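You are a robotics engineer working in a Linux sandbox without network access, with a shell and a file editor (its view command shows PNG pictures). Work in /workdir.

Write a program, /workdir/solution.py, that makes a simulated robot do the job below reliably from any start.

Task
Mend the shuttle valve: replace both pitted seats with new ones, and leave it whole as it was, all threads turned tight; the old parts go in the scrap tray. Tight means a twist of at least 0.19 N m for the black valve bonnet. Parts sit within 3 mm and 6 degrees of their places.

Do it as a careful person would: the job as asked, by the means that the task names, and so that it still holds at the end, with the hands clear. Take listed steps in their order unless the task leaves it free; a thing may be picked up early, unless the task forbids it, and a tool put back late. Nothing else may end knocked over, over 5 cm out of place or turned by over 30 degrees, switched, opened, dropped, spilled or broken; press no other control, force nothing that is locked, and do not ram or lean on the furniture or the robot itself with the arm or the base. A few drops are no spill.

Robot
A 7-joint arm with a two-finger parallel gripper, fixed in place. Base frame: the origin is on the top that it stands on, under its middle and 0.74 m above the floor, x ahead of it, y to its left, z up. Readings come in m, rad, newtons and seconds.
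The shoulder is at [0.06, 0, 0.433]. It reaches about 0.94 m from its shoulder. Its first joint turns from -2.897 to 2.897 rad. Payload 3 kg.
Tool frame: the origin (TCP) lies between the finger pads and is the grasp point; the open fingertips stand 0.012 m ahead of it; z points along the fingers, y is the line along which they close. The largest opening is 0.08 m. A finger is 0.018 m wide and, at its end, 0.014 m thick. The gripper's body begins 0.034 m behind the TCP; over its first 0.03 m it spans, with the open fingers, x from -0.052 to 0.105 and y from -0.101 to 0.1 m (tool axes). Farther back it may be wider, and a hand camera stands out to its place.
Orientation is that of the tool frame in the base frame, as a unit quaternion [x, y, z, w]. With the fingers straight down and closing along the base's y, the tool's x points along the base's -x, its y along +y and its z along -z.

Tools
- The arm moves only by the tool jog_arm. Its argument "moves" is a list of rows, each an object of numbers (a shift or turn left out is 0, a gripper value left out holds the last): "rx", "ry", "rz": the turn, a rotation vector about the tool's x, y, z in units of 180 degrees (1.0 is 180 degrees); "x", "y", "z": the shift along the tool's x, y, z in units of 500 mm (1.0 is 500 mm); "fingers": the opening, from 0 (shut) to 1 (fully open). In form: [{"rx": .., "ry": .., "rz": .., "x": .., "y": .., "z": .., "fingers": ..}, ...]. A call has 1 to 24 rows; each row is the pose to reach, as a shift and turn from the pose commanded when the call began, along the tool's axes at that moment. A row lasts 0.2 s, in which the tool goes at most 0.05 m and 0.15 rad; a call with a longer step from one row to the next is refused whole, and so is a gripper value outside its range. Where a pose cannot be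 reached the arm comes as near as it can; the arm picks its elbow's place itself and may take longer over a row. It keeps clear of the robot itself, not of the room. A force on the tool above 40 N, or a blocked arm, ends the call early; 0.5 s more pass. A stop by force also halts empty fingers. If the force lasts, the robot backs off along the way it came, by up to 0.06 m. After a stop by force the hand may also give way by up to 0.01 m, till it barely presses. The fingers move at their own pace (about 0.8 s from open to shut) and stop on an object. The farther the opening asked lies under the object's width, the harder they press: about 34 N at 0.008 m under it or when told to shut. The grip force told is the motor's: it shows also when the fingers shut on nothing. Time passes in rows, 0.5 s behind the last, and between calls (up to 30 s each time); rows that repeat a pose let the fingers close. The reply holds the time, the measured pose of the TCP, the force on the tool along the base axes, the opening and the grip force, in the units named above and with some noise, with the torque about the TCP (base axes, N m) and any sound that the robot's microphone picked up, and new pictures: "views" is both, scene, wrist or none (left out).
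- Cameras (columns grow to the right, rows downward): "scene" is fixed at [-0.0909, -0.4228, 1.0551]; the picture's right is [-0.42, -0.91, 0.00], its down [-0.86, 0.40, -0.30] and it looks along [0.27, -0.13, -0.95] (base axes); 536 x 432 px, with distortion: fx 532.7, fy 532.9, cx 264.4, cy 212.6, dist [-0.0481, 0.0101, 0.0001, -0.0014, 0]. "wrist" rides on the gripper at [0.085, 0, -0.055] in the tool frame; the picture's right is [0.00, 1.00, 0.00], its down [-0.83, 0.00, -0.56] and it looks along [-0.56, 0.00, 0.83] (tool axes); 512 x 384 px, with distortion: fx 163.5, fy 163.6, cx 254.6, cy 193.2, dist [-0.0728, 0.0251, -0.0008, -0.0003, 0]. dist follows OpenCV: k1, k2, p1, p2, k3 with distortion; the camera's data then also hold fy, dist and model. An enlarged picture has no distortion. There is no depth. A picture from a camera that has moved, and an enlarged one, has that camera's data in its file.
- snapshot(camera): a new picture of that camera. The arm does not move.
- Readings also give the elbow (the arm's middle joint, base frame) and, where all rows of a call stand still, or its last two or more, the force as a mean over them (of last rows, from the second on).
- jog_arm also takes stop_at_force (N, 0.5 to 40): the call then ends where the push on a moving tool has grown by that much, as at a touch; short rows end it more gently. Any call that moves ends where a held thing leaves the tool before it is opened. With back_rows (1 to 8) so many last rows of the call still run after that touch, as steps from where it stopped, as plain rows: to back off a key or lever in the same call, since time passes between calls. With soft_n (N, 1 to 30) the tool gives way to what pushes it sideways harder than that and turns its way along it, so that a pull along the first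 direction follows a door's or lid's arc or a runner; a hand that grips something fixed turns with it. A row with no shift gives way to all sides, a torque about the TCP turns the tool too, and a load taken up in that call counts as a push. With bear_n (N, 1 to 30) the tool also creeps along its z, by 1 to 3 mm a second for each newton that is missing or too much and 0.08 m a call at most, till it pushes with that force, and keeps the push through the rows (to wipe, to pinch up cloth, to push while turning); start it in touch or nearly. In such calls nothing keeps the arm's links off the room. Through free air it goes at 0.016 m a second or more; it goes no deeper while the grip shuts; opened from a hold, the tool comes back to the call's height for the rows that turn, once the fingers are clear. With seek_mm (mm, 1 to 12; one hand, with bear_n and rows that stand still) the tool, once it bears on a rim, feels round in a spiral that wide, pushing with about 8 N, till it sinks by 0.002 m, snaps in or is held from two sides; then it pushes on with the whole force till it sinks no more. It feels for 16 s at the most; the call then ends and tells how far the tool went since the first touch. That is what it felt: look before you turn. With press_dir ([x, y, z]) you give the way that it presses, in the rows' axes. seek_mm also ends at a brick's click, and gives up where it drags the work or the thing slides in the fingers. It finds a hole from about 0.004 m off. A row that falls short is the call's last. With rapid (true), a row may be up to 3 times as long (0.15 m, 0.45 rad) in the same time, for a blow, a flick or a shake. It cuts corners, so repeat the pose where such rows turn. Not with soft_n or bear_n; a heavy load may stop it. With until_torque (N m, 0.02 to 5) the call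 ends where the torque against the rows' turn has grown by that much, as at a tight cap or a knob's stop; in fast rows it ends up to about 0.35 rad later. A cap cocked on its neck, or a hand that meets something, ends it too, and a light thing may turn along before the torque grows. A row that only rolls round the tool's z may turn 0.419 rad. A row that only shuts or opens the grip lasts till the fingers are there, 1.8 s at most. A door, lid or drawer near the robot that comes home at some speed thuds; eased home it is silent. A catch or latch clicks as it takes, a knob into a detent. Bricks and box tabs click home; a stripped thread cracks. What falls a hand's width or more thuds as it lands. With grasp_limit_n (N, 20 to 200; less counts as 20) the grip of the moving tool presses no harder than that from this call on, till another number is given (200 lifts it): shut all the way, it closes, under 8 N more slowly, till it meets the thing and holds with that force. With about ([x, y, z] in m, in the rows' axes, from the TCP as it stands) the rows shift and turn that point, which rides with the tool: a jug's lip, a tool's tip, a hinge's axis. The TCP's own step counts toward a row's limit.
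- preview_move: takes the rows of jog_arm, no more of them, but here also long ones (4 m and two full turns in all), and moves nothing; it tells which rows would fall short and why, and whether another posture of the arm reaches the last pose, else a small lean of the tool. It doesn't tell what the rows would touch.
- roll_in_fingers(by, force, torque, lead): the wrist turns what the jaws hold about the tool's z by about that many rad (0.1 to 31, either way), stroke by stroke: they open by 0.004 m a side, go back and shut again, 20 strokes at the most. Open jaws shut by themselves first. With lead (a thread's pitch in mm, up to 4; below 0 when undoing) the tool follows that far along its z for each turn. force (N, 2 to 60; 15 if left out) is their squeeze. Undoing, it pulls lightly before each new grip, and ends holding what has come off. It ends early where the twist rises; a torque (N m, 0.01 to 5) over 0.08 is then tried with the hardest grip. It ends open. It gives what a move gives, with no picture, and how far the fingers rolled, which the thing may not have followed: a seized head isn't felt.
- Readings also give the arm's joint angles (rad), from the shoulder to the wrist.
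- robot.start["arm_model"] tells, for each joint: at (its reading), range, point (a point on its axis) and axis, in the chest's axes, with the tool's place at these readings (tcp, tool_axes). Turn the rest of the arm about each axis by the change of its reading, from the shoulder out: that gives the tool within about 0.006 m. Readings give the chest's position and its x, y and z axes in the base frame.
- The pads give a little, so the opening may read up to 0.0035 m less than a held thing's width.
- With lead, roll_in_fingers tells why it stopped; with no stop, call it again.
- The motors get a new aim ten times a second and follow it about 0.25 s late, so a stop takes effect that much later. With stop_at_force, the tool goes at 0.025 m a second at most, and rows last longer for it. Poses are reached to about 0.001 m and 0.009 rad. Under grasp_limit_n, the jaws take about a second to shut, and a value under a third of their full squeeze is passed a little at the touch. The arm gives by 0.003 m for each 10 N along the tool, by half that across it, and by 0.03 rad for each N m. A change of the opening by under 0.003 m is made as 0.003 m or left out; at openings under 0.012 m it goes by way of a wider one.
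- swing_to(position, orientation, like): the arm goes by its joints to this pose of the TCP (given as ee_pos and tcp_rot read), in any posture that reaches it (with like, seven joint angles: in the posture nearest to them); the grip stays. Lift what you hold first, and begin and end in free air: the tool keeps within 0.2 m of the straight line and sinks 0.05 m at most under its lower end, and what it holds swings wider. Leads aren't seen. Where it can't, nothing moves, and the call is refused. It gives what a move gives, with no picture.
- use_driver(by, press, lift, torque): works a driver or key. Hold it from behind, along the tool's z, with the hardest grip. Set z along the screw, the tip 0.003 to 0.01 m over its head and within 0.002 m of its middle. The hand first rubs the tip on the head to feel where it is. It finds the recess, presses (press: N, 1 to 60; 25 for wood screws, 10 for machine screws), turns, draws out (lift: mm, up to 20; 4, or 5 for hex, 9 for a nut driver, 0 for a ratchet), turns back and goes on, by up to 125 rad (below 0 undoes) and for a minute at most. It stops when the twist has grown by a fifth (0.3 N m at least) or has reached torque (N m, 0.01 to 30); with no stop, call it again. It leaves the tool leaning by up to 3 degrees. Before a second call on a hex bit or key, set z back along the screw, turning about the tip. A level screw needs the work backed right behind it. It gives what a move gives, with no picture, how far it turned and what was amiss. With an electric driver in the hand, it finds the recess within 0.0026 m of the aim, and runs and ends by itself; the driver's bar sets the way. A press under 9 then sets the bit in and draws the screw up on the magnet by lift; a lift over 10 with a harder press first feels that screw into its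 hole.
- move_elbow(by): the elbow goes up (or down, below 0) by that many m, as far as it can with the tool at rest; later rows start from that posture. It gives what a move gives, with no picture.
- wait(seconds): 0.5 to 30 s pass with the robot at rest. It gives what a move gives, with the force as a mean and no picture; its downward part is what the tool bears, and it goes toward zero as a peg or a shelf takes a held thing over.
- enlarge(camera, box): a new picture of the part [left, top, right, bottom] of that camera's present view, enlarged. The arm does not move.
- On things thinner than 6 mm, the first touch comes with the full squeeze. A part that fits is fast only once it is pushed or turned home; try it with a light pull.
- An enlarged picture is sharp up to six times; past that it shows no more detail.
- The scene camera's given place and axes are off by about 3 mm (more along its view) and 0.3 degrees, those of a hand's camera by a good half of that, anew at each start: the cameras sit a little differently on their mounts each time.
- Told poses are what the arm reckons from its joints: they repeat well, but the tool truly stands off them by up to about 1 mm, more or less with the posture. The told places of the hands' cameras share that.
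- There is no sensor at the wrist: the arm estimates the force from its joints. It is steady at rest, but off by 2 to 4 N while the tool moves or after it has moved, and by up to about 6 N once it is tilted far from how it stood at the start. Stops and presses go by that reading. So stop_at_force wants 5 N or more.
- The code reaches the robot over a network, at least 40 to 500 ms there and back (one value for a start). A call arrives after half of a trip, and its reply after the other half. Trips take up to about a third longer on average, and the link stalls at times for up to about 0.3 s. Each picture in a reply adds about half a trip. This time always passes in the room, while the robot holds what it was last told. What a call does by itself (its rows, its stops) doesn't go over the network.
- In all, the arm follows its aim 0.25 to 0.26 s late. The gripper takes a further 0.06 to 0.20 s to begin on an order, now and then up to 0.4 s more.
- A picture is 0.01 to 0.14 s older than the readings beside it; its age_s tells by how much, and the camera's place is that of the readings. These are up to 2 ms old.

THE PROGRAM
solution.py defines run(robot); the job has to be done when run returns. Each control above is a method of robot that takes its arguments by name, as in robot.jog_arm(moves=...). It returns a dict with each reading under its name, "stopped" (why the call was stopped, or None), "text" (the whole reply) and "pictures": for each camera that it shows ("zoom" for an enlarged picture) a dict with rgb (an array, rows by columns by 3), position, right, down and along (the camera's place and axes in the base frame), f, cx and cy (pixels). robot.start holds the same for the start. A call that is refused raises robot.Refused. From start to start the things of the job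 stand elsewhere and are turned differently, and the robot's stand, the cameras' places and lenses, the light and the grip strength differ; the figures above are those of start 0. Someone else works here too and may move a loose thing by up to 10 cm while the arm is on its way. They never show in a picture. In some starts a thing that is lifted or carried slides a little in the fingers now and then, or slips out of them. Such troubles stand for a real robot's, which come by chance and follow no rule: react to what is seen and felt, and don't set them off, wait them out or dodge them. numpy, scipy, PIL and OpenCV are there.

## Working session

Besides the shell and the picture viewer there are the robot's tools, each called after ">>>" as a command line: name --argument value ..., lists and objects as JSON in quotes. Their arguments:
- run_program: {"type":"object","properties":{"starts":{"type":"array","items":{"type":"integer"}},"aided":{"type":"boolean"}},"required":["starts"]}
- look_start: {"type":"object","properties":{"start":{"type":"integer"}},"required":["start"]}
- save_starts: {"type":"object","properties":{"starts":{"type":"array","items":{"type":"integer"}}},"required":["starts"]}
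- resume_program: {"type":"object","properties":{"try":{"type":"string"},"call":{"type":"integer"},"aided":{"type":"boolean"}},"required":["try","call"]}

Start 0 reads:
time_s: 0.0
ee_pos: [-0.2136, -0.3566, 0.3543]
tcp_rot: [0.0, 1.0, 0.0, 0.0]
force: [0.0, 0.0, 0.0]
moment: [0.0, 0.0, 0.0]
finger_gap: 0.0801
grasp_force: 0.0
joint angles: [-2.176, -0.188, -0.049, 2.498, -0.012, 0.831, -2.217]
elbow: [0.0439, -0.016, 0.759]
chest position: [0.0001, -0.0002, 0.4329]
chest axes: [[1.0, 0.0004, 0.0], [-0.0004, 1.0, 0.0], [0.0, 0.0, 1.0]]
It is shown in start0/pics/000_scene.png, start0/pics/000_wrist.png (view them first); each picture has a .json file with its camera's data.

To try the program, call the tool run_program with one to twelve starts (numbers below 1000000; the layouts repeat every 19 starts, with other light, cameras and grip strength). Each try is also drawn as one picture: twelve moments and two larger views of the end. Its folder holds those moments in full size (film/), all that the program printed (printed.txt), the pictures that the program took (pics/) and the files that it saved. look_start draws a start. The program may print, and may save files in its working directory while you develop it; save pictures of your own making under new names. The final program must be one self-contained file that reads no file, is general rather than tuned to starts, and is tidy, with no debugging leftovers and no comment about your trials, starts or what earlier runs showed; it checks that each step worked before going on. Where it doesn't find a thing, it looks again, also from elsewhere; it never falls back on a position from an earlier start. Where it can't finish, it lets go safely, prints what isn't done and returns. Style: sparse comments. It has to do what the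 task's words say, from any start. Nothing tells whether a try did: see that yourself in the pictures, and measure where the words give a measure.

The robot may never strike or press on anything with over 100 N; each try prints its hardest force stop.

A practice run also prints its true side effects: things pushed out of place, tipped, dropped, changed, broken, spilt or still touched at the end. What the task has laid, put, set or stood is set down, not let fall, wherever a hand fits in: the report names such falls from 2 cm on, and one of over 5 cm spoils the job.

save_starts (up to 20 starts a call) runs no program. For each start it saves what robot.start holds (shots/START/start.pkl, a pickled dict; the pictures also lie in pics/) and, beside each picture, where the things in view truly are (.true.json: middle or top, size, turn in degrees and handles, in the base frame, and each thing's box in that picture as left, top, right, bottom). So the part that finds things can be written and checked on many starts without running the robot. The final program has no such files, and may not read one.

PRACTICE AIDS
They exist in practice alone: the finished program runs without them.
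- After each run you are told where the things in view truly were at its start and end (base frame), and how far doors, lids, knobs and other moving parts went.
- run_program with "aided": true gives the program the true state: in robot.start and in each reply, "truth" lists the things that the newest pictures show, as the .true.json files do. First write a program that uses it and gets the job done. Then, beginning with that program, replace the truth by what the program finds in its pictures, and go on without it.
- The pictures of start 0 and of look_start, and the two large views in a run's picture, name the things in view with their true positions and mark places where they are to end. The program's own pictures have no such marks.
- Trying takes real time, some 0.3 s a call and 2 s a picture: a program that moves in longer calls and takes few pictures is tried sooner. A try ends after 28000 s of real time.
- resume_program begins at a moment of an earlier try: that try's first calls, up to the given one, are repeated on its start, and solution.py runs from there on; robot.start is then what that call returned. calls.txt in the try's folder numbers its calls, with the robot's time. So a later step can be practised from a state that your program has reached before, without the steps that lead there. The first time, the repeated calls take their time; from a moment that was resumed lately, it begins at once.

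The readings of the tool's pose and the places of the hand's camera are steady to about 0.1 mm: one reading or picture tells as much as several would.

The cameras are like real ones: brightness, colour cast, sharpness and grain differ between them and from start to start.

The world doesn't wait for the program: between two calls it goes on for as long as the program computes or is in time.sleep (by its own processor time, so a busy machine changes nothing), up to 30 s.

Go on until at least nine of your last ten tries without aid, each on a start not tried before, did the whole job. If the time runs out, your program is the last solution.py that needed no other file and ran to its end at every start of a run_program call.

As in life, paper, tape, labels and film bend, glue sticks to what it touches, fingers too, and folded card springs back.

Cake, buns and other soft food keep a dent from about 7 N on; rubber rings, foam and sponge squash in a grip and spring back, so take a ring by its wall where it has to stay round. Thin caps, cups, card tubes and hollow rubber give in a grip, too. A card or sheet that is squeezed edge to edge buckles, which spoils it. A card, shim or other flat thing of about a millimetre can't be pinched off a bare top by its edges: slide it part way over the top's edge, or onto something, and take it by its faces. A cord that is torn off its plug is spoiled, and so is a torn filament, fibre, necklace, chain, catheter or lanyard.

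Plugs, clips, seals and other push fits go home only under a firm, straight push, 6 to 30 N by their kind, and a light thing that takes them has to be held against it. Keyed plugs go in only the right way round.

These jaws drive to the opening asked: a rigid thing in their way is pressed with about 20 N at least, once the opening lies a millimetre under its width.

```bash
cd /workdir && ls -laR . | head -50 && cat start0/pics/*.json && python3 -V && nproc && free -g
```

```text
.:
total 16
drwxr-xr-x  4 agent agent 4096 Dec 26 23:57 .
drwxr-xr-x 22 root  root  4096 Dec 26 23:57 ..
drwxr-xr-x  2 agent agent 4096 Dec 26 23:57 pics
drwxr-xr-x  3 agent agent 4096 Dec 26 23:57 start0

./pics:
total 8
drwxr-xr-x 2 agent agent 4096 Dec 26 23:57 .
drwxr-xr-x 4 agent agent 4096 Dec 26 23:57 ..

./start0:
total 12
drwxr-xr-x 3 agent agent 4096 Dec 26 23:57 .
drwxr-xr-x 4 agent agent 4096 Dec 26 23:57 ..
drwxr-xr-x 2 agent agent 4096 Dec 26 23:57 pics

./start0/pics:
total 568
drwxr-xr-x 2 agent agent   4096 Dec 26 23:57 .
drwxr-xr-x 3 agent agent   4096 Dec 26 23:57 ..
-rw-r--r-- 1 agent agent    279 Jan  1  1970 000_scene.json
-rw-r--r-- 1 agent agent 354604 Jan  1  1970 000_scene.png
-rw-r--r-- 1 agent agent    276 Jan  1  1970 000_wrist.json
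-rw-r--r-- 1 agent agent 206832 Jan  1  1970 000_wrist.png
{"position": [-0.0909, -0.4228, 1.0551], "right": [-0.422, -0.9066, 0.0], "down": [-0.8647, 0.4025, -0.3005], "along": [0.2724, -0.1268, -0.9538], "f": 532.7, "cx": 264.4, "cy": 212.6, "fy": 532.9, "dist": [-0.0481, 0.0101, 0.0001, -0.0014, 0], "model": "radial", "age_s": 0.097}{"position": [-0.2987, -0.3577, 0.4088], "right": [-0.0008, 1.0, -0.0005], "down": [0.8267, 0.0009, 0.5627], "along": [0.5627, -0.0, -0.8267], "f": 163.5, "cx": 254.6, "cy": 193.2, "fy": 163.6, "dist": [-0.0728, 0.0251, -0.0008, -0.0003, 0], "model": "radial", "age_s": 0.038}Python 3.13.15
2
               total        used        free      shared  buff/cache   available
Mem:               3           0           3           0           0           3
Swap:              0           0           0
```

View /workdir/start0/pics/000_scene.png

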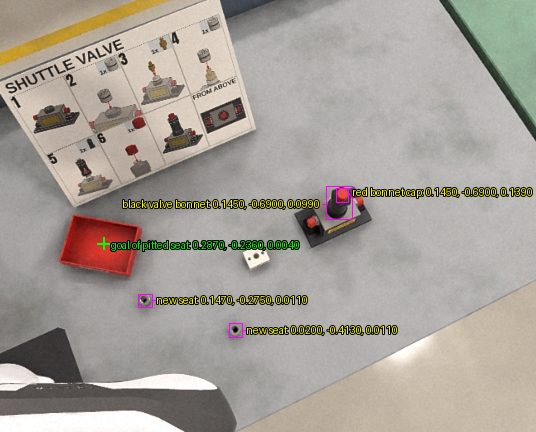

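View /workdir/start0/pics/000_wrist.png

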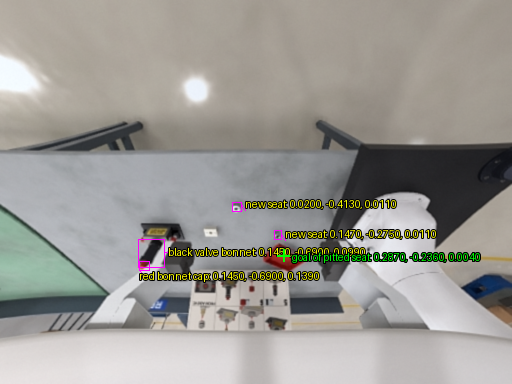

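>>> save_starts --starts '[0,1,2,3,4,5,6,7,8,9,10,11,12,13,14,15,16,17,18]'

```text
shots/0: start.pkl, pics/000_scene.true.json, pics/000_wrist.true.json
shots/1: start.pkl, pics/000_scene.true.json, pics/000_wrist.true.json
shots/2: start.pkl, pics/000_scene.true.json, pics/000_wrist.true.json
shots/3: start.pkl, pics/000_scene.true.json, pics/000_wrist.true.json
shots/4: start.pkl, pics/000_scene.true.json, pics/000_wrist.true.json
shots/5: start.pkl, pics/000_scene.true.json, pics/000_wrist.true.json
shots/6: start.pkl, pics/000_scene.true.json, pics/000_wrist.true.json
shots/7: start.pkl, pics/000_scene.true.json, pics/000_wrist.true.json
shots/8: start.pkl, pics/000_scene.true.json, pics/000_wrist.true.json
shots/9: start.pkl, pics/000_scene.true.json, pics/000_wrist.true.json
shots/10: start.pkl, pics/000_scene.true.json, pics/000_wrist.true.json
shots/11: start.pkl, pics/000_scene.true.json, pics/000_wrist.true.json
shots/12: start.pkl, pics/000_scene.true.json, pics/000_wrist.true.json
shots/13: start.pkl, pics/000_scene.true.json, pics/000_wrist.true.json
shots/14: start.pkl, pics/000_scene.true.json, pics/000_wrist.true.json
shots/15: start.pkl, pics/000_scene.true.json, pics/000_wrist.true.json
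shots/16: start.pkl, pics/000_scene.true.json, pics/000_wrist.true.json
shots/17: start.pkl, pics/000_scene.true.json, pics/000_wrist.true.json
shots/18: start.pkl, pics/000_scene.true.json, pics/000_wrist.true.json
```

```bash
cd /workdir && cat > solution.py <<'EOF'
import numpy as np, pickle
def run(robot):
    s = robot.start
    print({k:(v if k!='pictures' else list(v)) for k,v in s.items()})
    for box in ([0,0,268,216],[0,70,90,150],[60,45,150,125],[115,20,205,110],[160,15,250,95],[35,130,125,205],[90,105,180,185],[140,85,230,165],[180,70,270,150],[285,175,385,255],[225,235,285,285],[120,280,170,320]):
        r = robot.enlarge(camera='scene', box=box)
        print({k:(v if k!='rgb' else v.shape) for k,v in r['pictures']['zoom'].items()})
    print({k:(v if k!='pictures' else list(v)) for k,v in r.items()})
EOF
```

```text
(no output)
```

>>> run_program --starts '[0]' --aided true

```text
start 0: the program ran to its end; ended at 6 s after 12 calls; force stops 0; side effects: none; picture: runs/002_start0/film.png
truly, at the start (base frame, m): new seat middle [0.02, -0.413, 0.011], turned -48.0 degrees; new seat middle [0.147, -0.275, 0.011], turned 82.0 degrees; black valve bonnet middle [0.145, -0.69, 0.099], turned -90.0 degrees; red bonnet cap middle [0.145, -0.69, 0.139], turned -90.0 degrees; scrap tray top [0.287, -0.236, 0.004], turned -125.0 degrees
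truly, at the end (base frame, m): new seat middle [0.02, -0.413, 0.011], turned -48.0 degrees; new seat middle [0.147, -0.275, 0.011], turned 82.0 degrees; black valve bonnet middle [0.145, -0.69, 0.099], turned -90.0 degrees; red bonnet cap middle [0.145, -0.69, 0.139], turned -90.0 degrees; scrap tray top [0.287, -0.236, 0.004], turned -125.0 degrees
0.2724, -0.1268, -0.9538]), 'f': 3055.4, 'cx': 1331.9, 'cy': 477.7, 'age_s': 0.07, 'rgb': (434, 536, 3)}
{'position': array([-0.0909, -0.4228,  1.0551]), 'right': array([-0.422 , -0.9066,  0.    ]), 'down': array([-0.8647,  0.4025, -0.3005]), 'along': array([ 0.2724, -0.1268, -0.9538]), 'f': 2866.5, 'cx': 966.9, 'cy': 582.3, 'age_s': 0.075, 'rgb': (434, 536, 3)}
{'position': array([-0.0909, -0.4228,  1.0551]), 'right': array([-0.422 , -0.9066,  0.    ]), 'down': array([-0.8647,  0.4025, -0.3005]), 'along': array([ 0.2724, -0.1268, -0.9538]), 'f': 2869.4, 'cx': 696.9, 'cy': 690.4, 'age_s': 0.07, 'rgb': (434, 536, 3)}
{'position': array([-0.0909, -0.4228,  1.0551]), 'right': array([-0.422 , -0.9066,  0.    ]), 'down': array([-0.8647,  0.4025, -0.3005]), 'along': array([ 0.2724, -0.1268, -0.9538]), 'f': 2869.4, 'cx': 480.8, 'cy': 771.0, 'age_s': 0.122, 'rgb': (434, 536, 3)}
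{'position': array([-0.0909, -0.4228,  1.0551]), 'right': array([-0.422 , -0.9066,  0.    ]), 'down': array([-0.8647,  0.4025, -0.3005]), 'along': array([ 0.2724, -0.1268, -0.9538]), 'f': 2843.3, 'cx': -110.2, 'cy': 204.0, 'age_s': 0.127, 'rgb': (434, 536, 3)}
{'position': array([-0.0909, -0.4228,  1.0551]), 'right': array([-0.422 , -0.9066,  0.    ]), 'down': array([-0.8647,  0.4025, -0.3005]), 'along': array([ 0.2724, -0.1268, -0.9538]), 'f': 4618.7, 'cx': 349.3, 'cy': -194.0, 'age_s': 0.112, 'rgb': (434, 536, 3)}
{'position': array([-0.0909, -0.4228,  1.0551]), 'right': array([-0.422 , -0.9066,  0.    ]), 'down': array([-0.8647,  0.4025, -0.3005]), 'along': array([ 0.2724, -0.1268, -0.9538]), 'f': 5658.5, 'cx': 1539.9, 'cy': -714.3, 'age_s': 0.117, 'rgb': (434, 536, 3)}
{'stopped': None, 'text': '10.62 times; it has an f, cx and cy of its own', '10.62 times; it has an f, cx and cy of its own': '', 'truth': [{'name': 'new seat', 'centre': [0.02, -0.413, 0.011], 'size': [0.024, 0.024, 0.022], 'yaw': -48.0, 'tilt': 0, 'foot_top_z': [0.0, 0.022]}, {'name': 'new seat', 'centre': [0.147, -0.275, 0.011], 'size': [0.024, 0.024, 0.022], 'yaw': 82.0, 'tilt': 0, 'foot_top_z': [0.0, 0.022]}, {'name': 'black valve bonnet', 'centre': [0.145, -0.69, 0.099], 'size': [0.042, 0.04, 0.089], 'yaw': -90.0, 'tilt': 0, 'foot_top_z': [0.054, 0.143]}, {'name': 'red bonnet cap', 'centre': [0.145, -0.69, 0.139], 'size': [0.021, 0.021, 0.016], 'yaw': -90.0, 'tilt': 0, 'foot_top_z': [0.131, 0.147]}, {'name': 'scrap tray', 'top': [0.287, -0.236, 0.004], 'size': [0.132, 0.092], 'yaw': -125.0}], 'pictures': ['zoom']}
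```

```bash
cd /workdir && ls -R runs | head -80; cat runs/002_start0/printed.txt | head -5; cat shots/0/pics/000_scene.true.json; cat runs/002_start0/calls.txt
```

```text
runs:
002_start0

runs/002_start0:
calls.txt
film
film.png
pics
printed.txt
solution.py

runs/002_start0/film:
00_0s.png
01_0s.png
02_0s.png
03_6s.png
04_6s.png
05_6s.png
06_6s.png
07_6s.png
08_6s.png
09_6s.png
10_6s.png
11_6s.png

runs/002_start0/pics:
000_scene.json
000_scene.png
000_wrist.json
000_wrist.png
001_zoom.json
001_zoom.png
002_zoom.json
002_zoom.png
003_zoom.json
003_zoom.png
004_zoom.json
004_zoom.png
005_zoom.json
005_zoom.png
006_zoom.json
006_zoom.png
007_zoom.json
007_zoom.png
008_zoom.json
008_zoom.png
009_zoom.json
009_zoom.png
010_zoom.json
010_zoom.png
011_zoom.json
011_zoom.png
013_zoom.json
013_zoom.png
{'stopped': None, 'text': 'time_s: 0.0\nee_pos: [-0.2136, -0.3566, 0.3543]\ntcp_rot: [0.0, 1.0, 0.0, 0.0]\nforce: [0.0, 0.0, 0.0]\nmoment: [0.0, 0.0, 0.0]\nfinger_gap: 0.0801\ngrasp_force: 0.0\njoint angles: [-2.176, -0.188, -0.049, 2.498, -0.012, 0.831, -2.217]\nelbow: [0.0439, -0.016, 0.759]\nchest position: [0.0001, -0.0002, 0.4329]\nchest axes: [[1.0, 0.0004, 0.0], [-0.0004, 1.0, 0.0], [0.0, 0.0, 1.0]]', 'time_s': 0.0, 'ee_pos': [-0.2136, -0.3566, 0.3543], 'tcp_rot': [0.0, 1.0, 0.0, 0.0], 'force': [0.0, 0.0, 0.0], 'moment': [0.0, 0.0, 0.0], 'finger_gap': 0.0801, 'grasp_force': 0.0, 'joint angles': [-2.176, -0.188, -0.049, 2.498, -0.012, 0.831, -2.217], 'elbow': [0.0439, -0.016, 0.759], 'chest position': [0.0001, -0.0002, 0.4329], 'chest axes': [[1.0, 0.0004, 0.0], [-0.0004, 1.0, 0.0], [0.0, 0.0, 1.0]], 'truth': [{'name': 'new seat', 'centre': [0.02, -0.413, 0.011], 'size': [0.024, 0.024, 0.022], 'yaw': -48.0, 'tilt': 0, 'foot_top_z': [0.0, 0.022]}, {'name': 'new seat', 'centre':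 [0.147, -0.275, 0.011], 'size': [0.024, 0.024, 0.022], 'yaw': 82.0, 'tilt': 0, 'foot_top_z': [0.0, 0.022]}, {'name': 'black valve bonnet', 'centre': [0.145, -0.69, 0.099], 'size': [0.042, 0.04, 0.089], 'yaw': -90.0, 'tilt': 0, 'foot_top_z': [0.054, 0.143]}, {'name': 'red bonnet cap', 'centre': [0.145, -0.69, 0.139], 'size': [0.021, 0.021, 0.016], 'yaw': -90.0, 'tilt': 0, 'foot_top_z': [0.131, 0.147]}, {'name': 'scrap tray', 'top': [0.287, -0.236, 0.004], 'size': [0.132, 0.092], 'yaw': -125.0}], 'pictures': ['scene', 'wrist'], 'arm_model': {'at': [-2.17695, -0.1885, -0.04869, 2.49792, -0.01292, 0.8313, -2.21622], 'range': [[-2.86234, 2.86234], [-1.72788, 1.72788], [-2.86234, 2.86234], [0.10472, 3.03687], [-2.86234, 2.86234], [-0.57596, 3.12414], [-3.64774, 2.07694]], 'point': [[0.06, 0.0, 0.0], [0.06, 0.0, 0.0], [0.0937, 0.0486, 0.3104], [0.0443, -0.0156, 0.3259], [-0.1608, -0.286, 0.1282], [-0.1608, -0.286, 0.1282], [-0.2138, -0.3564, 0.0213]], 'axis': [[0.0, 0.0, 1.0], [0.8219, -0.5697, 0.0], [0.1067, 0.154, 0.9823], [0.7936, -0.6084, 0.0091], [-0.4448, -0.5904, -0.6735], [0.7989, -0.6015, -0.0004], [-0.0007, -0.0002, -1.0]], 'slides': [False, False, False, False, False, False, False], 'tcp': [-0.2138, -0.3564, -0.0787], 'tool_axes': [[-1.0, -0.0001, 0.0007], [-0.0001, 1.0, -0.0002], [-0.0007, -0.0002, -1.0]]}}
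{'position': array([-0.0909, -0.4228,  1.0551]), 'right': array([-0.422 , -0.9066,  0.    ]), 'down': array([-0.8647,  0.4025, -0.3005]), 'along': array([ 0.2724, -0.1268, -0.9538]), 'f': 1048.2, 'cx': 528.6, 'cy': 426.2, 'age_s': 0.106, 'rgb': (434, 536, 3)}
{'position': array([-0.0909, -0.4228,  1.0551]), 'right': array([-0.422 , -0.9066,  0.    ]), 'down': array([-0.8647,  0.4025, -0.3005]), 'along': array([ 0.2724, -0.1268, -0.9538]), 'f': 2831.4, 'cx': 1444.8, 'cy': 767.8, 'age_s': 0.091, 'rgb': (434, 536, 3)}
{'position': array([-0.0909, -0.4228,  1.0551]), 'right': array([-0.422 , -0.9066,  0.    ]), 'down': array([-0.8647,  0.4025, -0.3005]), 'along': array([ 0.2724, -0.1268, -0.9538]), 'f': 2834.3, 'cx': 1122.0, 'cy': 900.9, 'age_s': 0.096, 'rgb': (434, 536, 3)}
{'position': array([-0.0909, -0.4228,  1.0551]), 'right': array([-0.422 , -0.9066,  0.    ]), 'down': array([-0.8647,  0.4025, -0.3005]), 'along': array([ 0.2724, -0.1268, -0.9538]), 'f': 2525.4, 'cx': 766.0, 'cy': 920.9, 'age_s': 0.091, 'rgb': (434, 536, 3)}
{"time_s": 0.0, "things": [{"name": "new seat", "centre": [0.02, -0.413, 0.011], "size": [0.024, 0.024, 0.022], "yaw": -48.0, "tilt": 0, "foot_top_z": [0.0, 0.022], "box": [229, 323, 242, 337]}, {"name": "new seat", "centre": [0.147, -0.275, 0.011], "size": [0.024, 0.024, 0.022], "yaw": 82.0, "tilt": 0, "foot_top_z": [0.0, 0.022], "box": [138, 294, 152, 307]}, {"name": "black valve bonnet", "centre": [0.145, -0.69, 0.099], "size": [0.042, 0.04, 0.089], "yaw": -90.0, "tilt": 0, "foot_top_z": [0.054, 0.143], "box": [326, 186, 352, 219]}, {"name": "red bonnet cap", "centre": [0.145, -0.69, 0.139], "size": [0.021, 0.021, 0.016], "yaw": -90.0, "tilt": 0, "foot_top_z": [0.131, 0.147], "box": [336, 188, 348, 202]}, {"name": "scrap tray", "top": [0.287, -0.236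, 0.004], "size": [0.132, 0.092], "yaw": -125.0}]}1 0.2 s enlarge
2 0.7 s enlarge
3 1.3 s enlarge
4 1.8 s enlarge
5 2.3 s enlarge
6 2.9 s enlarge
7 3.4 s enlarge
8 3.9 s enlarge
9 4.4 s enlarge
10 5.0 s enlarge
11 5.5 s enlarge
12 6.0 s enlarge
```

View /workdir/runs/002_start0/pics/001_zoom.png

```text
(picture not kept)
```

```bash
cd /workdir && mkdir -p v && cat > mont.py <<'EOF'
import sys
from PIL import Image
def mont(files,out,cols=2,scale=1.0):
    ims=[Image.open(f).convert('RGB') if isinstance(f,str) else f for f in files]
    w=max(i.width for i in ims);h=max(i.height for i in ims)
    rows=(len(ims)+cols-1)//cols
    M=Image.new('RGB',(w*cols,h*rows))
    for k,i in enumerate(ims): M.paste(i,((k%cols)*w,(k//cols)*h))
    if scale!=1: M=M.resize((int(M.width*scale),int(M.height*scale)),Image.LANCZOS)
    M.save(out)
if __name__=='__main__':
    mont(sys.argv[4:],sys.argv[1],int(sys.argv[2]),float(sys.argv[3]))
EOF
P=runs/002_start0/pics; python3 mont.py v/a.png 2 1.3 $P/00[2-5]_zoom.png; python3 mont.py v/b.png 2 1.3 $P/00[6-9]_zoom.png;  python3 mont.py v/c.png 2 1.3 $P/01*_zoom.png
```

```text
(no output)
```

View /workdir/v/a.png

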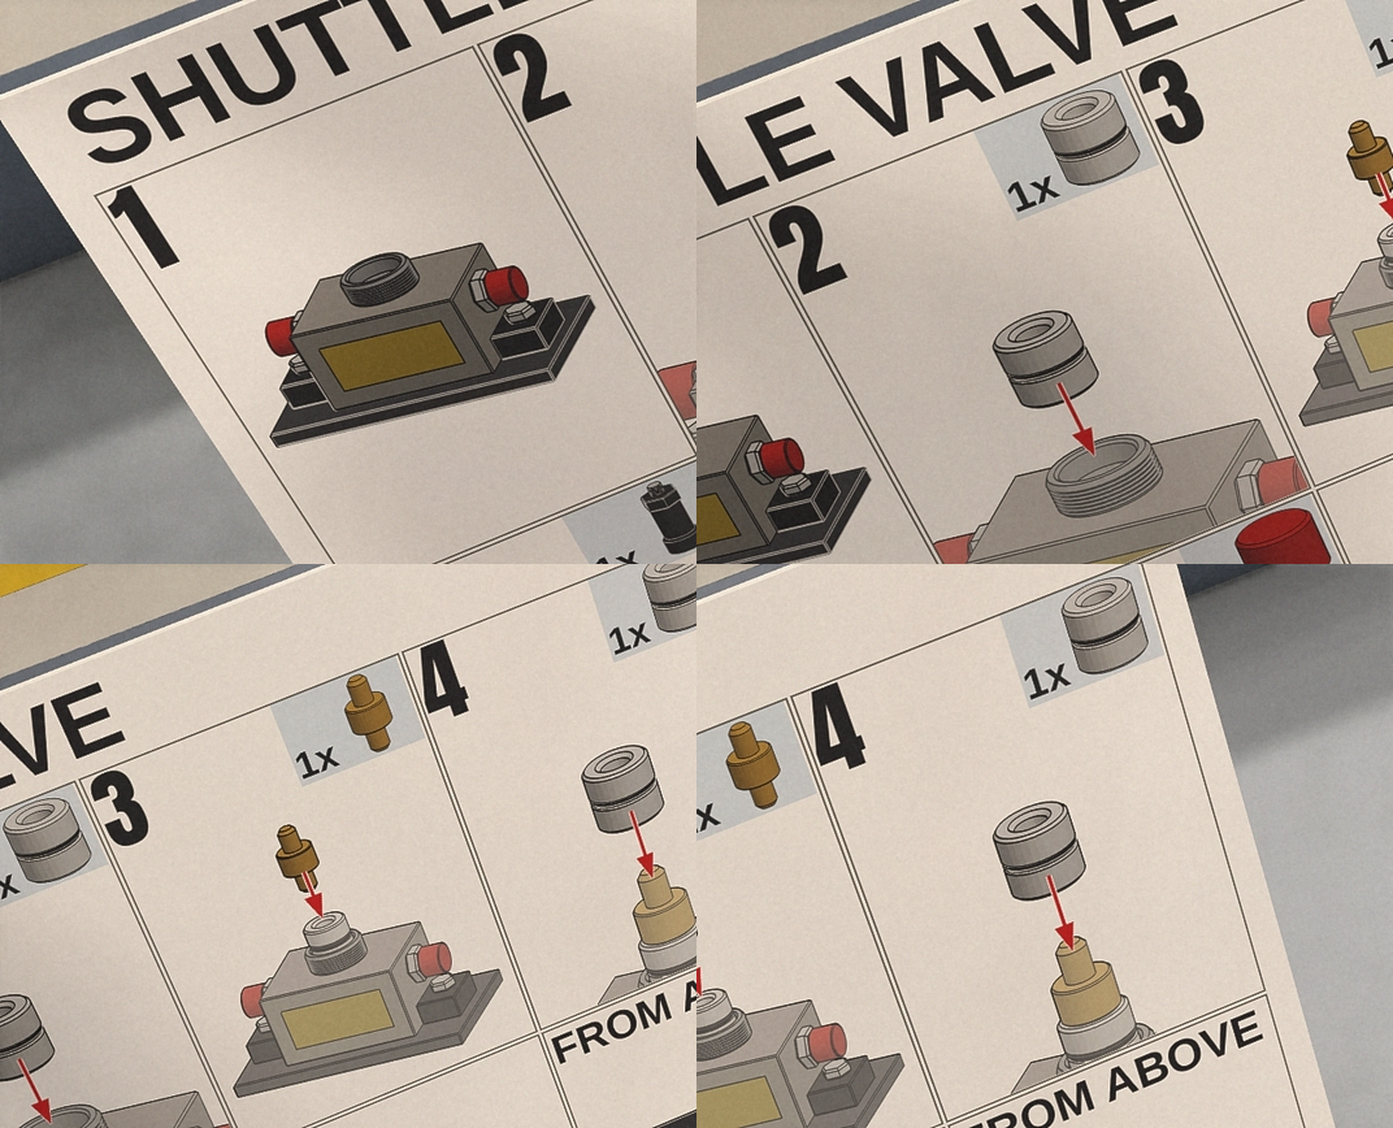

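View /workdir/v/b.png

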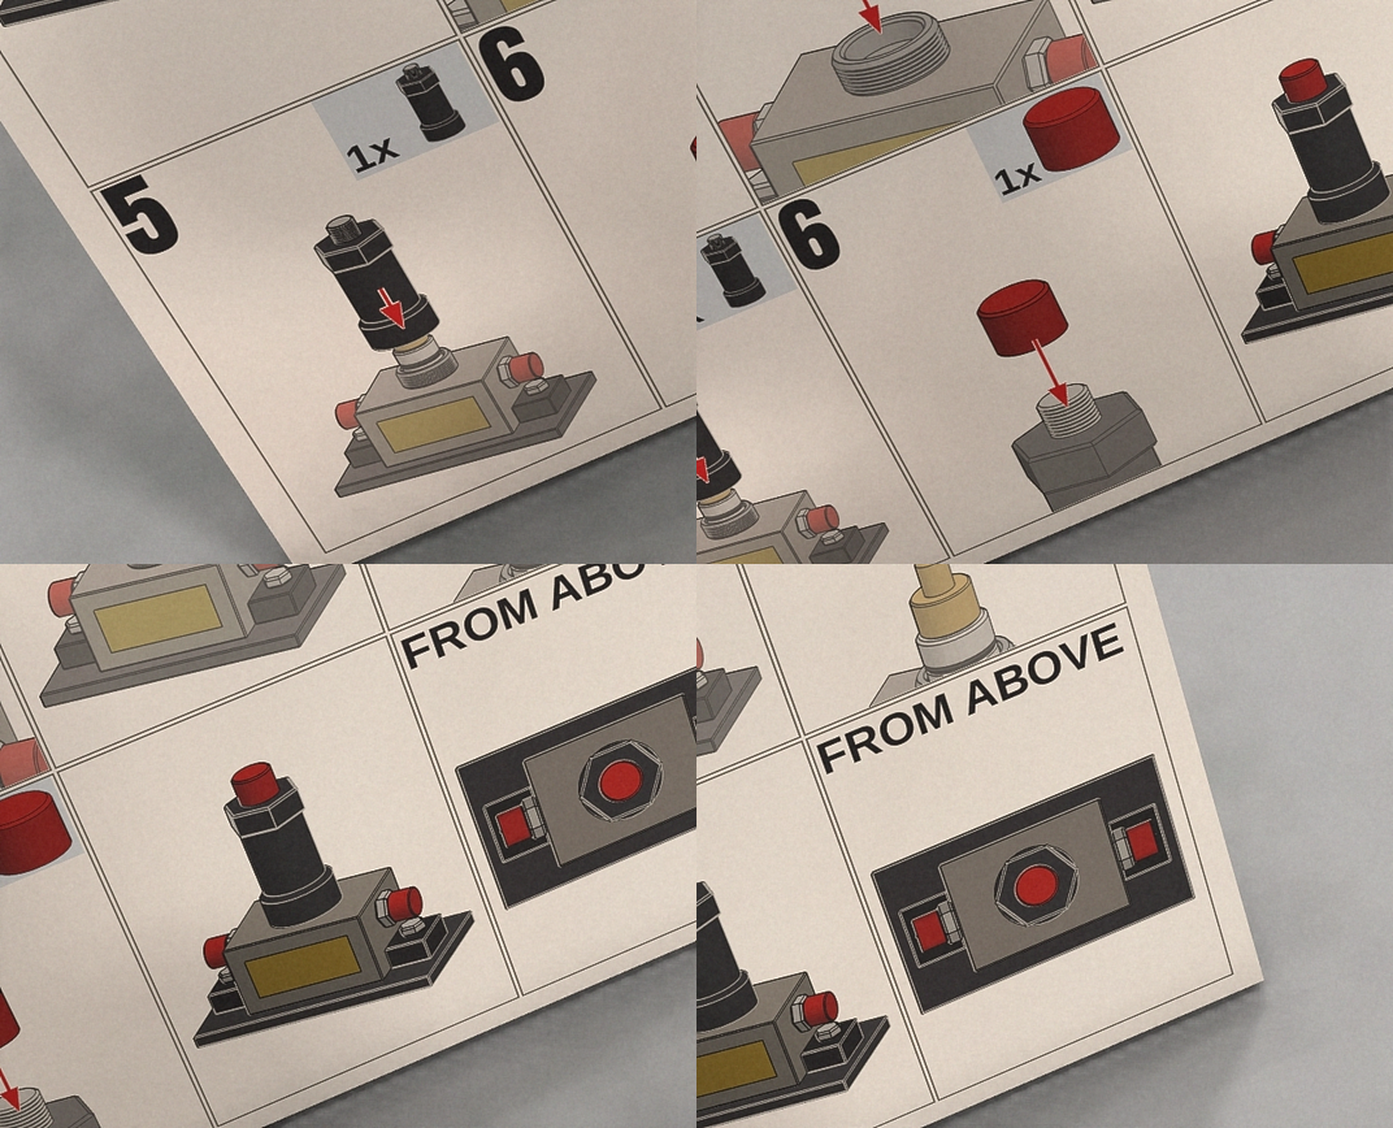

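View /workdir/v/c.png

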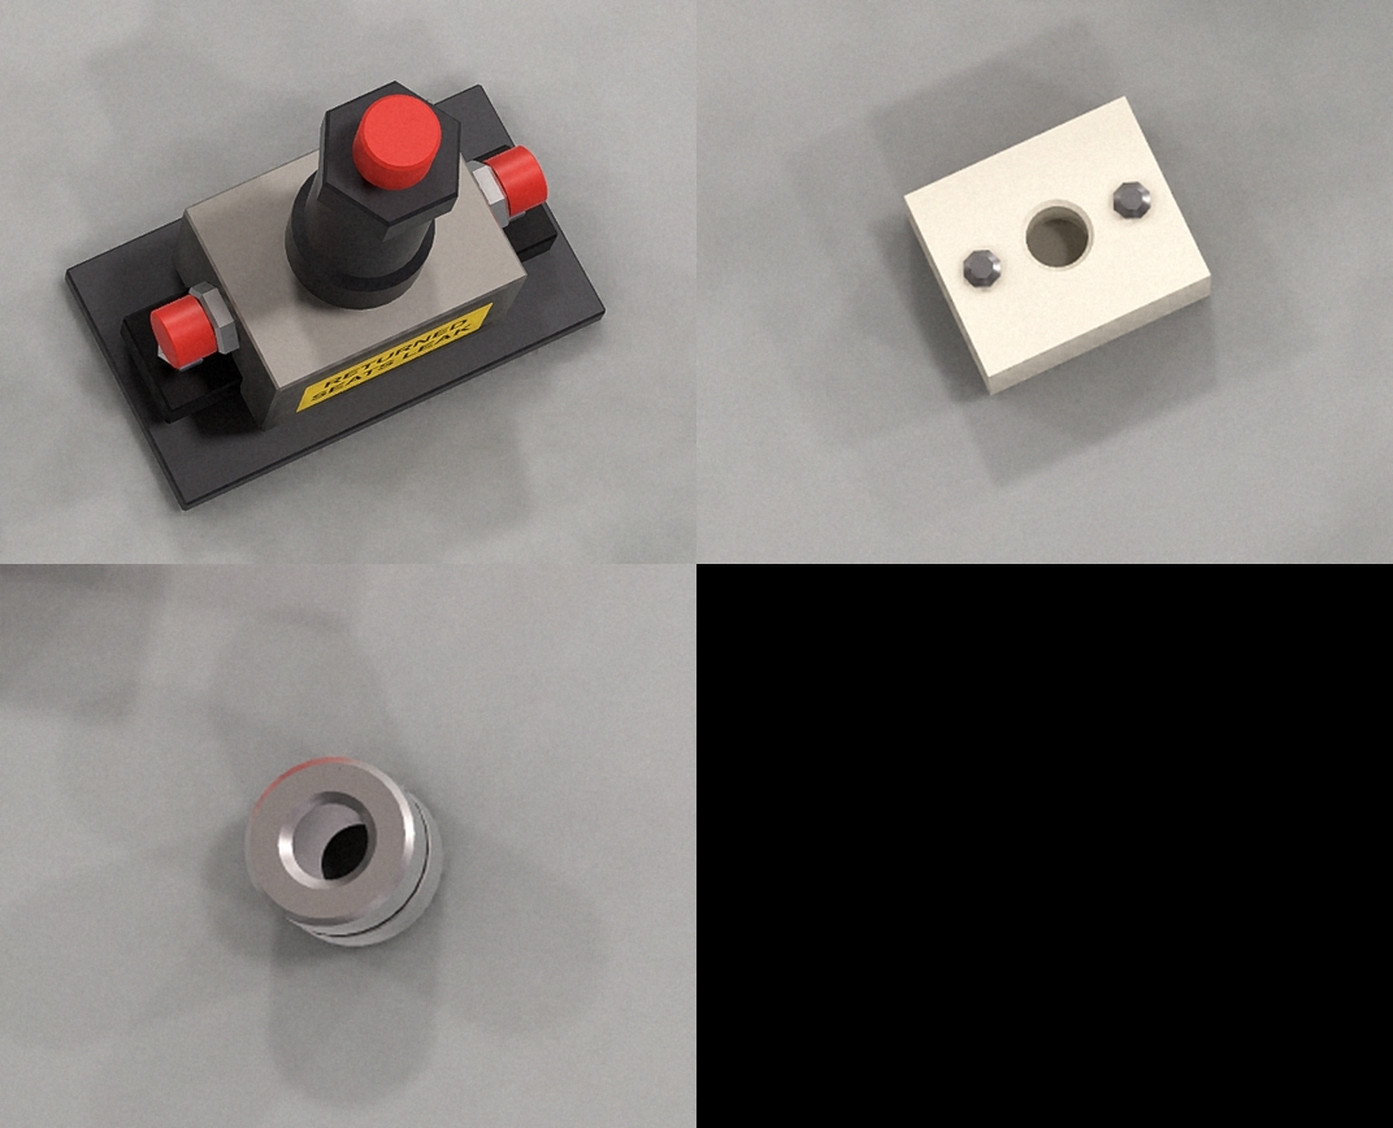

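```bash
cd /workdir && python3 mont.py v/a.png 3 1 shots/{0,1,2,3,4,5,6,7,8}/pics/000_scene.png; python3 mont.py v/b.png 3 1 shots/{9,10,11,12,13,14,15,16,17,18}/pics/000_scene.png; python3 - <<'EOF'
import json,pickle
for s in range(19):
    t=json.load(open(f'shots/{s}/pics/000_scene.true.json'))
    st=pickle.load(open(f'shots/{s}/start.pkl','rb'))
    print(s, st['ee_pos'], st['tcp_rot'], st['joint angles'], st['chest position'], st['pictures']['scene']['position'], st['pictures']['scene']['f'], st['pictures']['wrist']['f'],st['pictures']['wrist']['rgb'].shape)
    for x in t['things']: print('    ',x['name'],x.get('centre',x.get('top')),x['size'],x['yaw'])
print(st.keys(), st['pictures']['scene'].keys())
EOF
```

```text
0 [-0.2136, -0.3566, 0.3543] [0.0, 1.0, 0.0, 0.0] [-2.176, -0.188, -0.049, 2.498, -0.012, 0.831, -2.217] [0.0001, -0.0002, 0.4329] [-0.0909 -0.4228  1.0551] 532.7 163.5 (384, 512, 3)
     new seat [0.02, -0.413, 0.011] [0.024, 0.024, 0.022] -48.0
     new seat [0.147, -0.275, 0.011] [0.024, 0.024, 0.022] 82.0
     black valve bonnet [0.145, -0.69, 0.099] [0.042, 0.04, 0.089] -90.0
     red bonnet cap [0.145, -0.69, 0.139] [0.021, 0.021, 0.016] -90.0
     scrap tray [0.287, -0.236, 0.004] [0.132, 0.092] -125.0
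1 [0.0283, 0.4051, 0.3565] [0.0, 1.0, 0.0, 0.0] [1.07, -0.384, 0.585, 2.62, 0.274, 0.866, 1.44] [-0.0001, 0.0, 0.433] [0.4437 0.5636 1.0681] 460.9 163.5 (384, 512, 3)
     new seat [0.326, 0.539, 0.011] [0.024, 0.024, 0.022] -98.0
     new seat [0.287, 0.302, 0.011] [0.024, 0.024, 0.022] 118.0
     black valve bonnet [0.255, 0.69, 0.099] [0.042, 0.04, 0.089] 90.0
     red bonnet cap [0.255, 0.69, 0.139] [0.021, 0.021, 0.016] 90.0
     scrap tray [0.272, 0.19, 0.004] [0.132, 0.092] 22.0
     shuttle valve leaflet [-0.062, 0.464, 0.133] [0.42, 0.193, 0.265] 107.0
2 [0.4837, -0.033, 0.3195] [0.001, 1.0, 0.0, 0.0] [0.028, -0.194, -0.108, 2.608, -0.031, 0.726, -0.054] [0.0001, -0.0001, 0.433] [0.7672 0.0283 1.109 ] 489.2 163.5 (384, 512, 3)
     new seat [0.631, 0.073, 0.011] [0.024, 0.024, 0.022] 37.0
     new seat [0.427, 0.103, 0.011] [0.024, 0.024, 0.022] 108.0
     black valve bonnet [0.64, 0.195, 0.099] [0.042, 0.04, 0.089] 0.0
     red bonnet cap [0.64, 0.195, 0.139] [0.021, 0.021, 0.016] 0.0
     scrap tray [0.156, 0.278, 0.004] [0.132, 0.092] -118.0
3 [0.18, -0.406, 0.3864] [-0.001, 1.0, 0.0, 0.0] [-1.279, -0.319, -0.005, 2.538, -0.002, 0.923, -1.283] [0.0, -0.0002, 0.433] [-0.2484 -1.1432  0.6117] 554.6 163.5 (384, 512, 3)
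     new seat [0.165, -0.337, 0.011] [0.024, 0.024, 0.022] 86.0
     new seat [0.179, -0.421, 0.011] [0.024, 0.024, 0.022] 98.0
     black valve bonnet [0.145, -0.69, 0.099] [0.042, 0.04, 0.089] -90.0
     red bonnet cap [0.145, -0.69, 0.139] [0.021, 0.021, 0.016] -90.0
     scrap tray [0.002, -0.33, 0.004] [0.132, 0.092] -62.0
     shuttle valve leaflet [0.389, -0.593, 0.133] [0.42, 0.193, 0.265] -83.0
     scrap tray [0.002, -0.33, 0.014] [0.14, 0.1, 0.028] -62.0
4 [0.1304, 0.5336, 0.3575] [0.001, 1.0, 0.0, -0.001] [1.435, 0.058, 0.005, 2.197, 0.0, 0.887, 1.44] [0.0, 0.0001, 0.4331] [0.5736 0.7199 1.0671] 524.3 163.5 (384, 512, 3)
     new seat [0.59, 0.411, 0.011] [0.024, 0.024, 0.022] -178.0
     new seat [0.435, 0.241, 0.011] [0.024, 0.024, 0.022] 9.0
     black valve bonnet [0.31, 0.255, 0.099] [0.042, 0.04, 0.089] 180.0
     red bonnet cap [0.31, 0.255, 0.139] [0.021, 0.021, 0.016] 180.0
     scrap tray [0.862, 0.18, 0.004] [0.132, 0.092] -15.0
5 [0.3104, 0.2541, 0.3594] [-0.001, 1.0, 0.0, 0.0] [0.773, -0.497, 0.021, 2.766, 0.012, 0.873, 0.78] [-0.0001, 0.0001, 0.4331] [0.0422 0.7189 0.9878] 479.1 163.5 (384, 512, 3)
     new seat [0.17, 0.615, 0.011] [0.024, 0.024, 0.022] 39.0
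     new seat [0.315, 0.659, 0.011] [0.024, 0.024, 0.022] 33.0
     black valve bonnet [0.195, 0.36, 0.099] [0.042, 0.04, 0.089] -90.0
     red bonnet cap [0.195, 0.36, 0.139] [0.021, 0.021, 0.016] -90.0
     scrap tray [0.329, 0.545, 0.004] [0.132, 0.092] -85.0
6 [0.3469, 0.3746, 0.3887] [0.0, 1.0, 0.0, 0.001] [0.871, -0.175, 0.045, 2.384, 0.009, 0.93, 0.911] [-0.0001, -0.0, 0.4331] [0.3155 0.2769 1.0434] 406.1 163.5 (384, 512, 3)
     new seat [0.663, 0.446, 0.011] [0.024, 0.024, 0.022] -9.0
     new seat [0.637, 0.522, 0.011] [0.024, 0.024, 0.022] -95.0
     black valve bonnet [0.392, 0.117, 0.099] [0.042, 0.04, 0.089] -135.0
     red bonnet cap [0.392, 0.117, 0.139] [0.021, 0.021, 0.016] -135.0
     scrap tray [0.844, 0.347, 0.004] [0.132, 0.092] -138.0
7 [0.449, -0.1831, 0.3559] [-0.001, 1.0, 0.001, 0.0] [0.216, -0.312, -0.656, 2.55, -0.25, 0.857, -0.253] [-0.0002, -0.0001, 0.4329] [0.3215 0.5187 1.1415] 535.2 163.5 (384, 512, 3)
     new seat [0.526, 0.077, 0.011] [0.024, 0.024, 0.022] 111.0
     new seat [0.349, 0.264, 0.011] [0.024, 0.024, 0.022] -167.0
     black valve bonnet [0.392, 0.117, 0.099] [0.042, 0.04, 0.089] -135.0
     red bonnet cap [0.392, 0.117, 0.139] [0.021, 0.021, 0.016] -135.0
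     scrap tray [0.806, 0.405, 0.004] [0.132, 0.092] 80.0
8 [0.5131, 0.0403, 0.391] [0.0, 1.0, 0.0, 0.0] [0.038, -0.229, 0.049, 2.435, 0.014, 0.935, 0.077] [-0.0001, -0.0001, 0.4329] [0.6678 0.599  1.0513] 375.2 163.5 (384, 512, 3)
     new seat [0.689, 0.447, 0.011] [0.024, 0.024, 0.022] 85.0
     new seat [0.433, 0.234, 0.011] [0.024, 0.024, 0.022] 147.0
     black valve bonnet [0.31, 0.255, 0.099] [0.042, 0.04, 0.089] 180.0
     red bonnet cap [0.31, 0.255, 0.139] [0.021, 0.021, 0.016] 180.0
     scrap tray [0.764, 0.176, 0.004] [0.132, 0.092] -174.0
     shuttle valve leaflet [0.508, -0.133, 0.133] [0.42, 0.193, 0.265] 173.0
9 [0.445, 0.3349, 0.328] [0.0, 1.0, 0.0, 0.0] [0.712, 0.028, 0.003, 2.323, 0.0, 0.791, 0.716] [-0.0002, -0.0001, 0.4328] [0.6509 1.0127 0.7984] 539.0 163.5 (384, 512, 3)
     new seat [0.381, 0.327, 0.011] [0.024, 0.024, 0.022] -176.0
     new seat [0.682, 0.424, 0.011] [0.024, 0.024, 0.022] -125.0
     black valve bonnet [0.392, 0.117, 0.099] [0.042, 0.04, 0.089] -135.0
     red bonnet cap [0.392, 0.117, 0.139] [0.021, 0.021, 0.016] -135.0
     scrap tray [0.825, 0.298, 0.004] [0.132, 0.092] -143.0
10 [0.1191, -0.4144, 0.4026] [0.0, 1.0, 0.0, 0.0] [-1.426, -0.358, -0.003, 2.527, -0.002, 0.97, -1.428] [0.0001, 0.0002, 0.433] [-0.143  -0.6466  0.9957] 492.5 163.5 (384, 512, 3)
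     new seat [0.269, -0.248, 0.011] [0.024, 0.024, 0.022] 151.0
     new seat [0.049, -0.535, 0.011] [0.024, 0.024, 0.022] -91.0
     black valve bonnet [0.145, -0.69, 0.099] [0.042, 0.04, 0.089] -90.0
     red bonnet cap [0.145, -0.69, 0.139] [0.021, 0.021, 0.016] -90.0
     scrap tray [0.014, -0.369, 0.004] [0.132, 0.092] -48.0
     scrap tray [0.014, -0.369, 0.014] [0.14, 0.1, 0.028] -48.0
11 [0.3746, 0.1762, 0.388] [-0.001, 1.0, 0.0, 0.0] [0.464, -0.534, 0.047, 2.714, 0.03, 0.96, 0.487] [0.0001, -0.0001, 0.433] [-0.3133 -0.1028  0.6863] 554.6 163.5 (384, 512, 3)
     new seat [0.221, 0.702, 0.011] [0.024, 0.024, 0.022] -95.0
     new seat [0.252, 0.52, 0.011] [0.024, 0.024, 0.022] -175.0
     black valve bonnet [0.145, 0.31, 0.099] [0.042, 0.04, 0.089] -90.0
     red bonnet cap [0.145, 0.31, 0.139] [0.021, 0.021, 0.016] -90.0
12 [-0.1829, -0.4181, 0.4169] [-0.001, 1.0, 0.0, 0.0] [-2.086, -0.173, -0.012, 2.306, -0.002, 1.009, -2.098] [-0.0002, -0.0001, 0.4331] [-0.2942 -1.3131  1.0386] 554.6 163.5 (384, 512, 3)
     new seat [0.087, -0.573, 0.011] [0.024, 0.024, 0.022] 55.0
     new seat [0.19, -0.36, 0.011] [0.024, 0.024, 0.022] -102.0
     black valve bonnet [0.145, -0.69, 0.099] [0.042, 0.04, 0.089] -90.0
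     red bonnet cap [0.145, -0.69, 0.139] [0.021, 0.021, 0.016] -90.0
     scrap tray [0.273, -0.154, 0.004] [0.132, 0.092] -74.0
13 [0.3385, -0.328, 0.33] [0.0, 1.0, 0.0, 0.0] [-0.855, -0.199, -0.012, 2.583, -0.003, 0.757, -0.864] [0.0, 0.0, 0.4331] [ 0.935  -0.3087  0.8906] 511.2 163.5 (384, 512, 3)
     new seat [0.323, -0.552, 0.011] [0.024, 0.024, 0.022] 151.0
     new seat [0.323, -0.366, 0.011] [0.024, 0.024, 0.022] 147.0
     black valve bonnet [0.152, -0.286, 0.099] [0.042, 0.04, 0.089] 135.0
     red bonnet cap [0.152, -0.286, 0.139] [0.021, 0.021, 0.016] 135.0
     scrap tray [0.4, -0.725, 0.004] [0.132, 0.092] 159.0
14 [0.3242, -0.2945, 0.3441] [0.001, 1.0, 0.0, 0.001] [-0.833, -0.335, -0.007, 2.674, -0.002, 0.801, -0.836] [-0.0002, -0.0, 0.4331] [ 0.1755 -0.8328  1.0475] 501.8 163.5 (384, 512, 3)
     new seat [0.184, -0.65, 0.011] [0.024, 0.024, 0.022] 109.0
     new seat [0.042, -0.531, 0.011] [0.024, 0.024, 0.022] -123.0
     black valve bonnet [0.308, -0.668, 0.099] [0.042, 0.04, 0.089] -45.0
     red bonnet cap [0.308, -0.668, 0.139] [0.021, 0.021, 0.016] -45.0
     scrap tray [0.219, -0.418, 0.004] [0.132, 0.092] 83.0
     shuttle valve leaflet [0.497, -0.287, 0.133] [0.42, 0.193, 0.265] -52.0
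     scrap tray [0.219, -0.418, 0.014] [0.14, 0.1, 0.028] 83.0
15 [0.4457, 0.1788, 0.397] [0.0, 1.0, 0.0, 0.0] [0.405, -0.328, 0.026, 2.515, 0.012, 0.955, 0.426] [0.0001, 0.0001, 0.4331] [0.6729 0.3623 0.9736] 501.3 163.5 (384, 512, 3)
     new seat [0.295, 0.168, 0.011] [0.024, 0.024, 0.022] -159.0
     new seat [0.273, 0.227, 0.011] [0.024, 0.024, 0.022] 29.0
     black valve bonnet [0.527, 0.449, 0.099] [0.042, 0.04, 0.089] 45.0
     red bonnet cap [0.527, 0.449, 0.139] [0.021, 0.021, 0.016] 45.0
     scrap tray [0.501, 0.192, 0.004] [0.132, 0.092] 111.0
     scrap tray [0.501, 0.192, 0.014] [0.14, 0.1, 0.028] 111.0
16 [-0.0898, 0.4003, 0.3462] [0.002, 1.0, 0.0, 0.001] [1.487, -0.264, 0.445, 2.573, 0.154, 0.813, 1.817] [-0.0001, -0.0, 0.4331] [0.0284 0.5528 1.0517] 463.1 163.5 (384, 512, 3)
     new seat [0.125, 0.788, 0.011] [0.024, 0.024, 0.022] -47.0
     new seat [0.18, 0.487, 0.011] [0.024, 0.024, 0.022] -22.0
     black valve bonnet [0.145, 0.36, 0.099] [0.042, 0.04, 0.089] -90.0
     red bonnet cap [0.145, 0.36, 0.139] [0.021, 0.021, 0.016] -90.0
     scrap tray [0.298, 0.634, 0.004] [0.132, 0.092] -174.0
17 [-0.2346, -0.5019, 0.3474] [0.0, 1.0, 0.0, 0.0] [-2.079, 0.192, -0.024, 2.047, 0.005, 0.902, -2.107] [-0.0001, -0.0001, 0.4331] [-0.034  -0.8086  1.0422] 554.6 163.5 (384, 512, 3)
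     new seat [0.182, -0.468, 0.011] [0.024, 0.024, 0.022] -46.0
     new seat [0.109, -0.263, 0.011] [0.024, 0.024, 0.022] -24.0
     black valve bonnet [0.145, -0.69, 0.099] [0.042, 0.04, 0.089] -90.0
     red bonnet cap [0.145, -0.69, 0.139] [0.021, 0.021, 0.016] -90.0
     scrap tray [0.21, -0.304, 0.004] [0.132, 0.092] -89.0
18 [0.2391, 0.3115, 0.3744] [0.0, 1.0, 0.0, 0.0] [1.023, -0.517, 0.026, 2.738, 0.016, 0.92, 1.037] [0.0001, 0.0001, 0.4329] [-0.0309  0.5971  1.0227] 486.1 163.5 (384, 512, 3)
     new seat [0.4, 0.52, 0.011] [0.024, 0.024, 0.022] 32.0
     new seat [0.197, 0.761, 0.011] [0.024, 0.024, 0.022] 106.0
     black valve bonnet [0.195, 0.36, 0.099] [0.042, 0.04, 0.089] -90.0
     red bonnet cap [0.195, 0.36, 0.139] [0.021, 0.021, 0.016] -90.0
     scrap tray [0.058, 0.604, 0.004] [0.132, 0.092] 139.0
dict_keys(['stopped', 'text', 'time_s', 'ee_pos', 'tcp_rot', 'force', 'moment', 'finger_gap', 'grasp_force', 'joint angles', 'elbow', 'chest position', 'chest axes', 'pictures', 'arm_model']) dict_keys(['position', 'right', 'down', 'along', 'f', 'cx', 'cy', 'fy', 'dist', 'model', 'age_s', 'rgb'])
```

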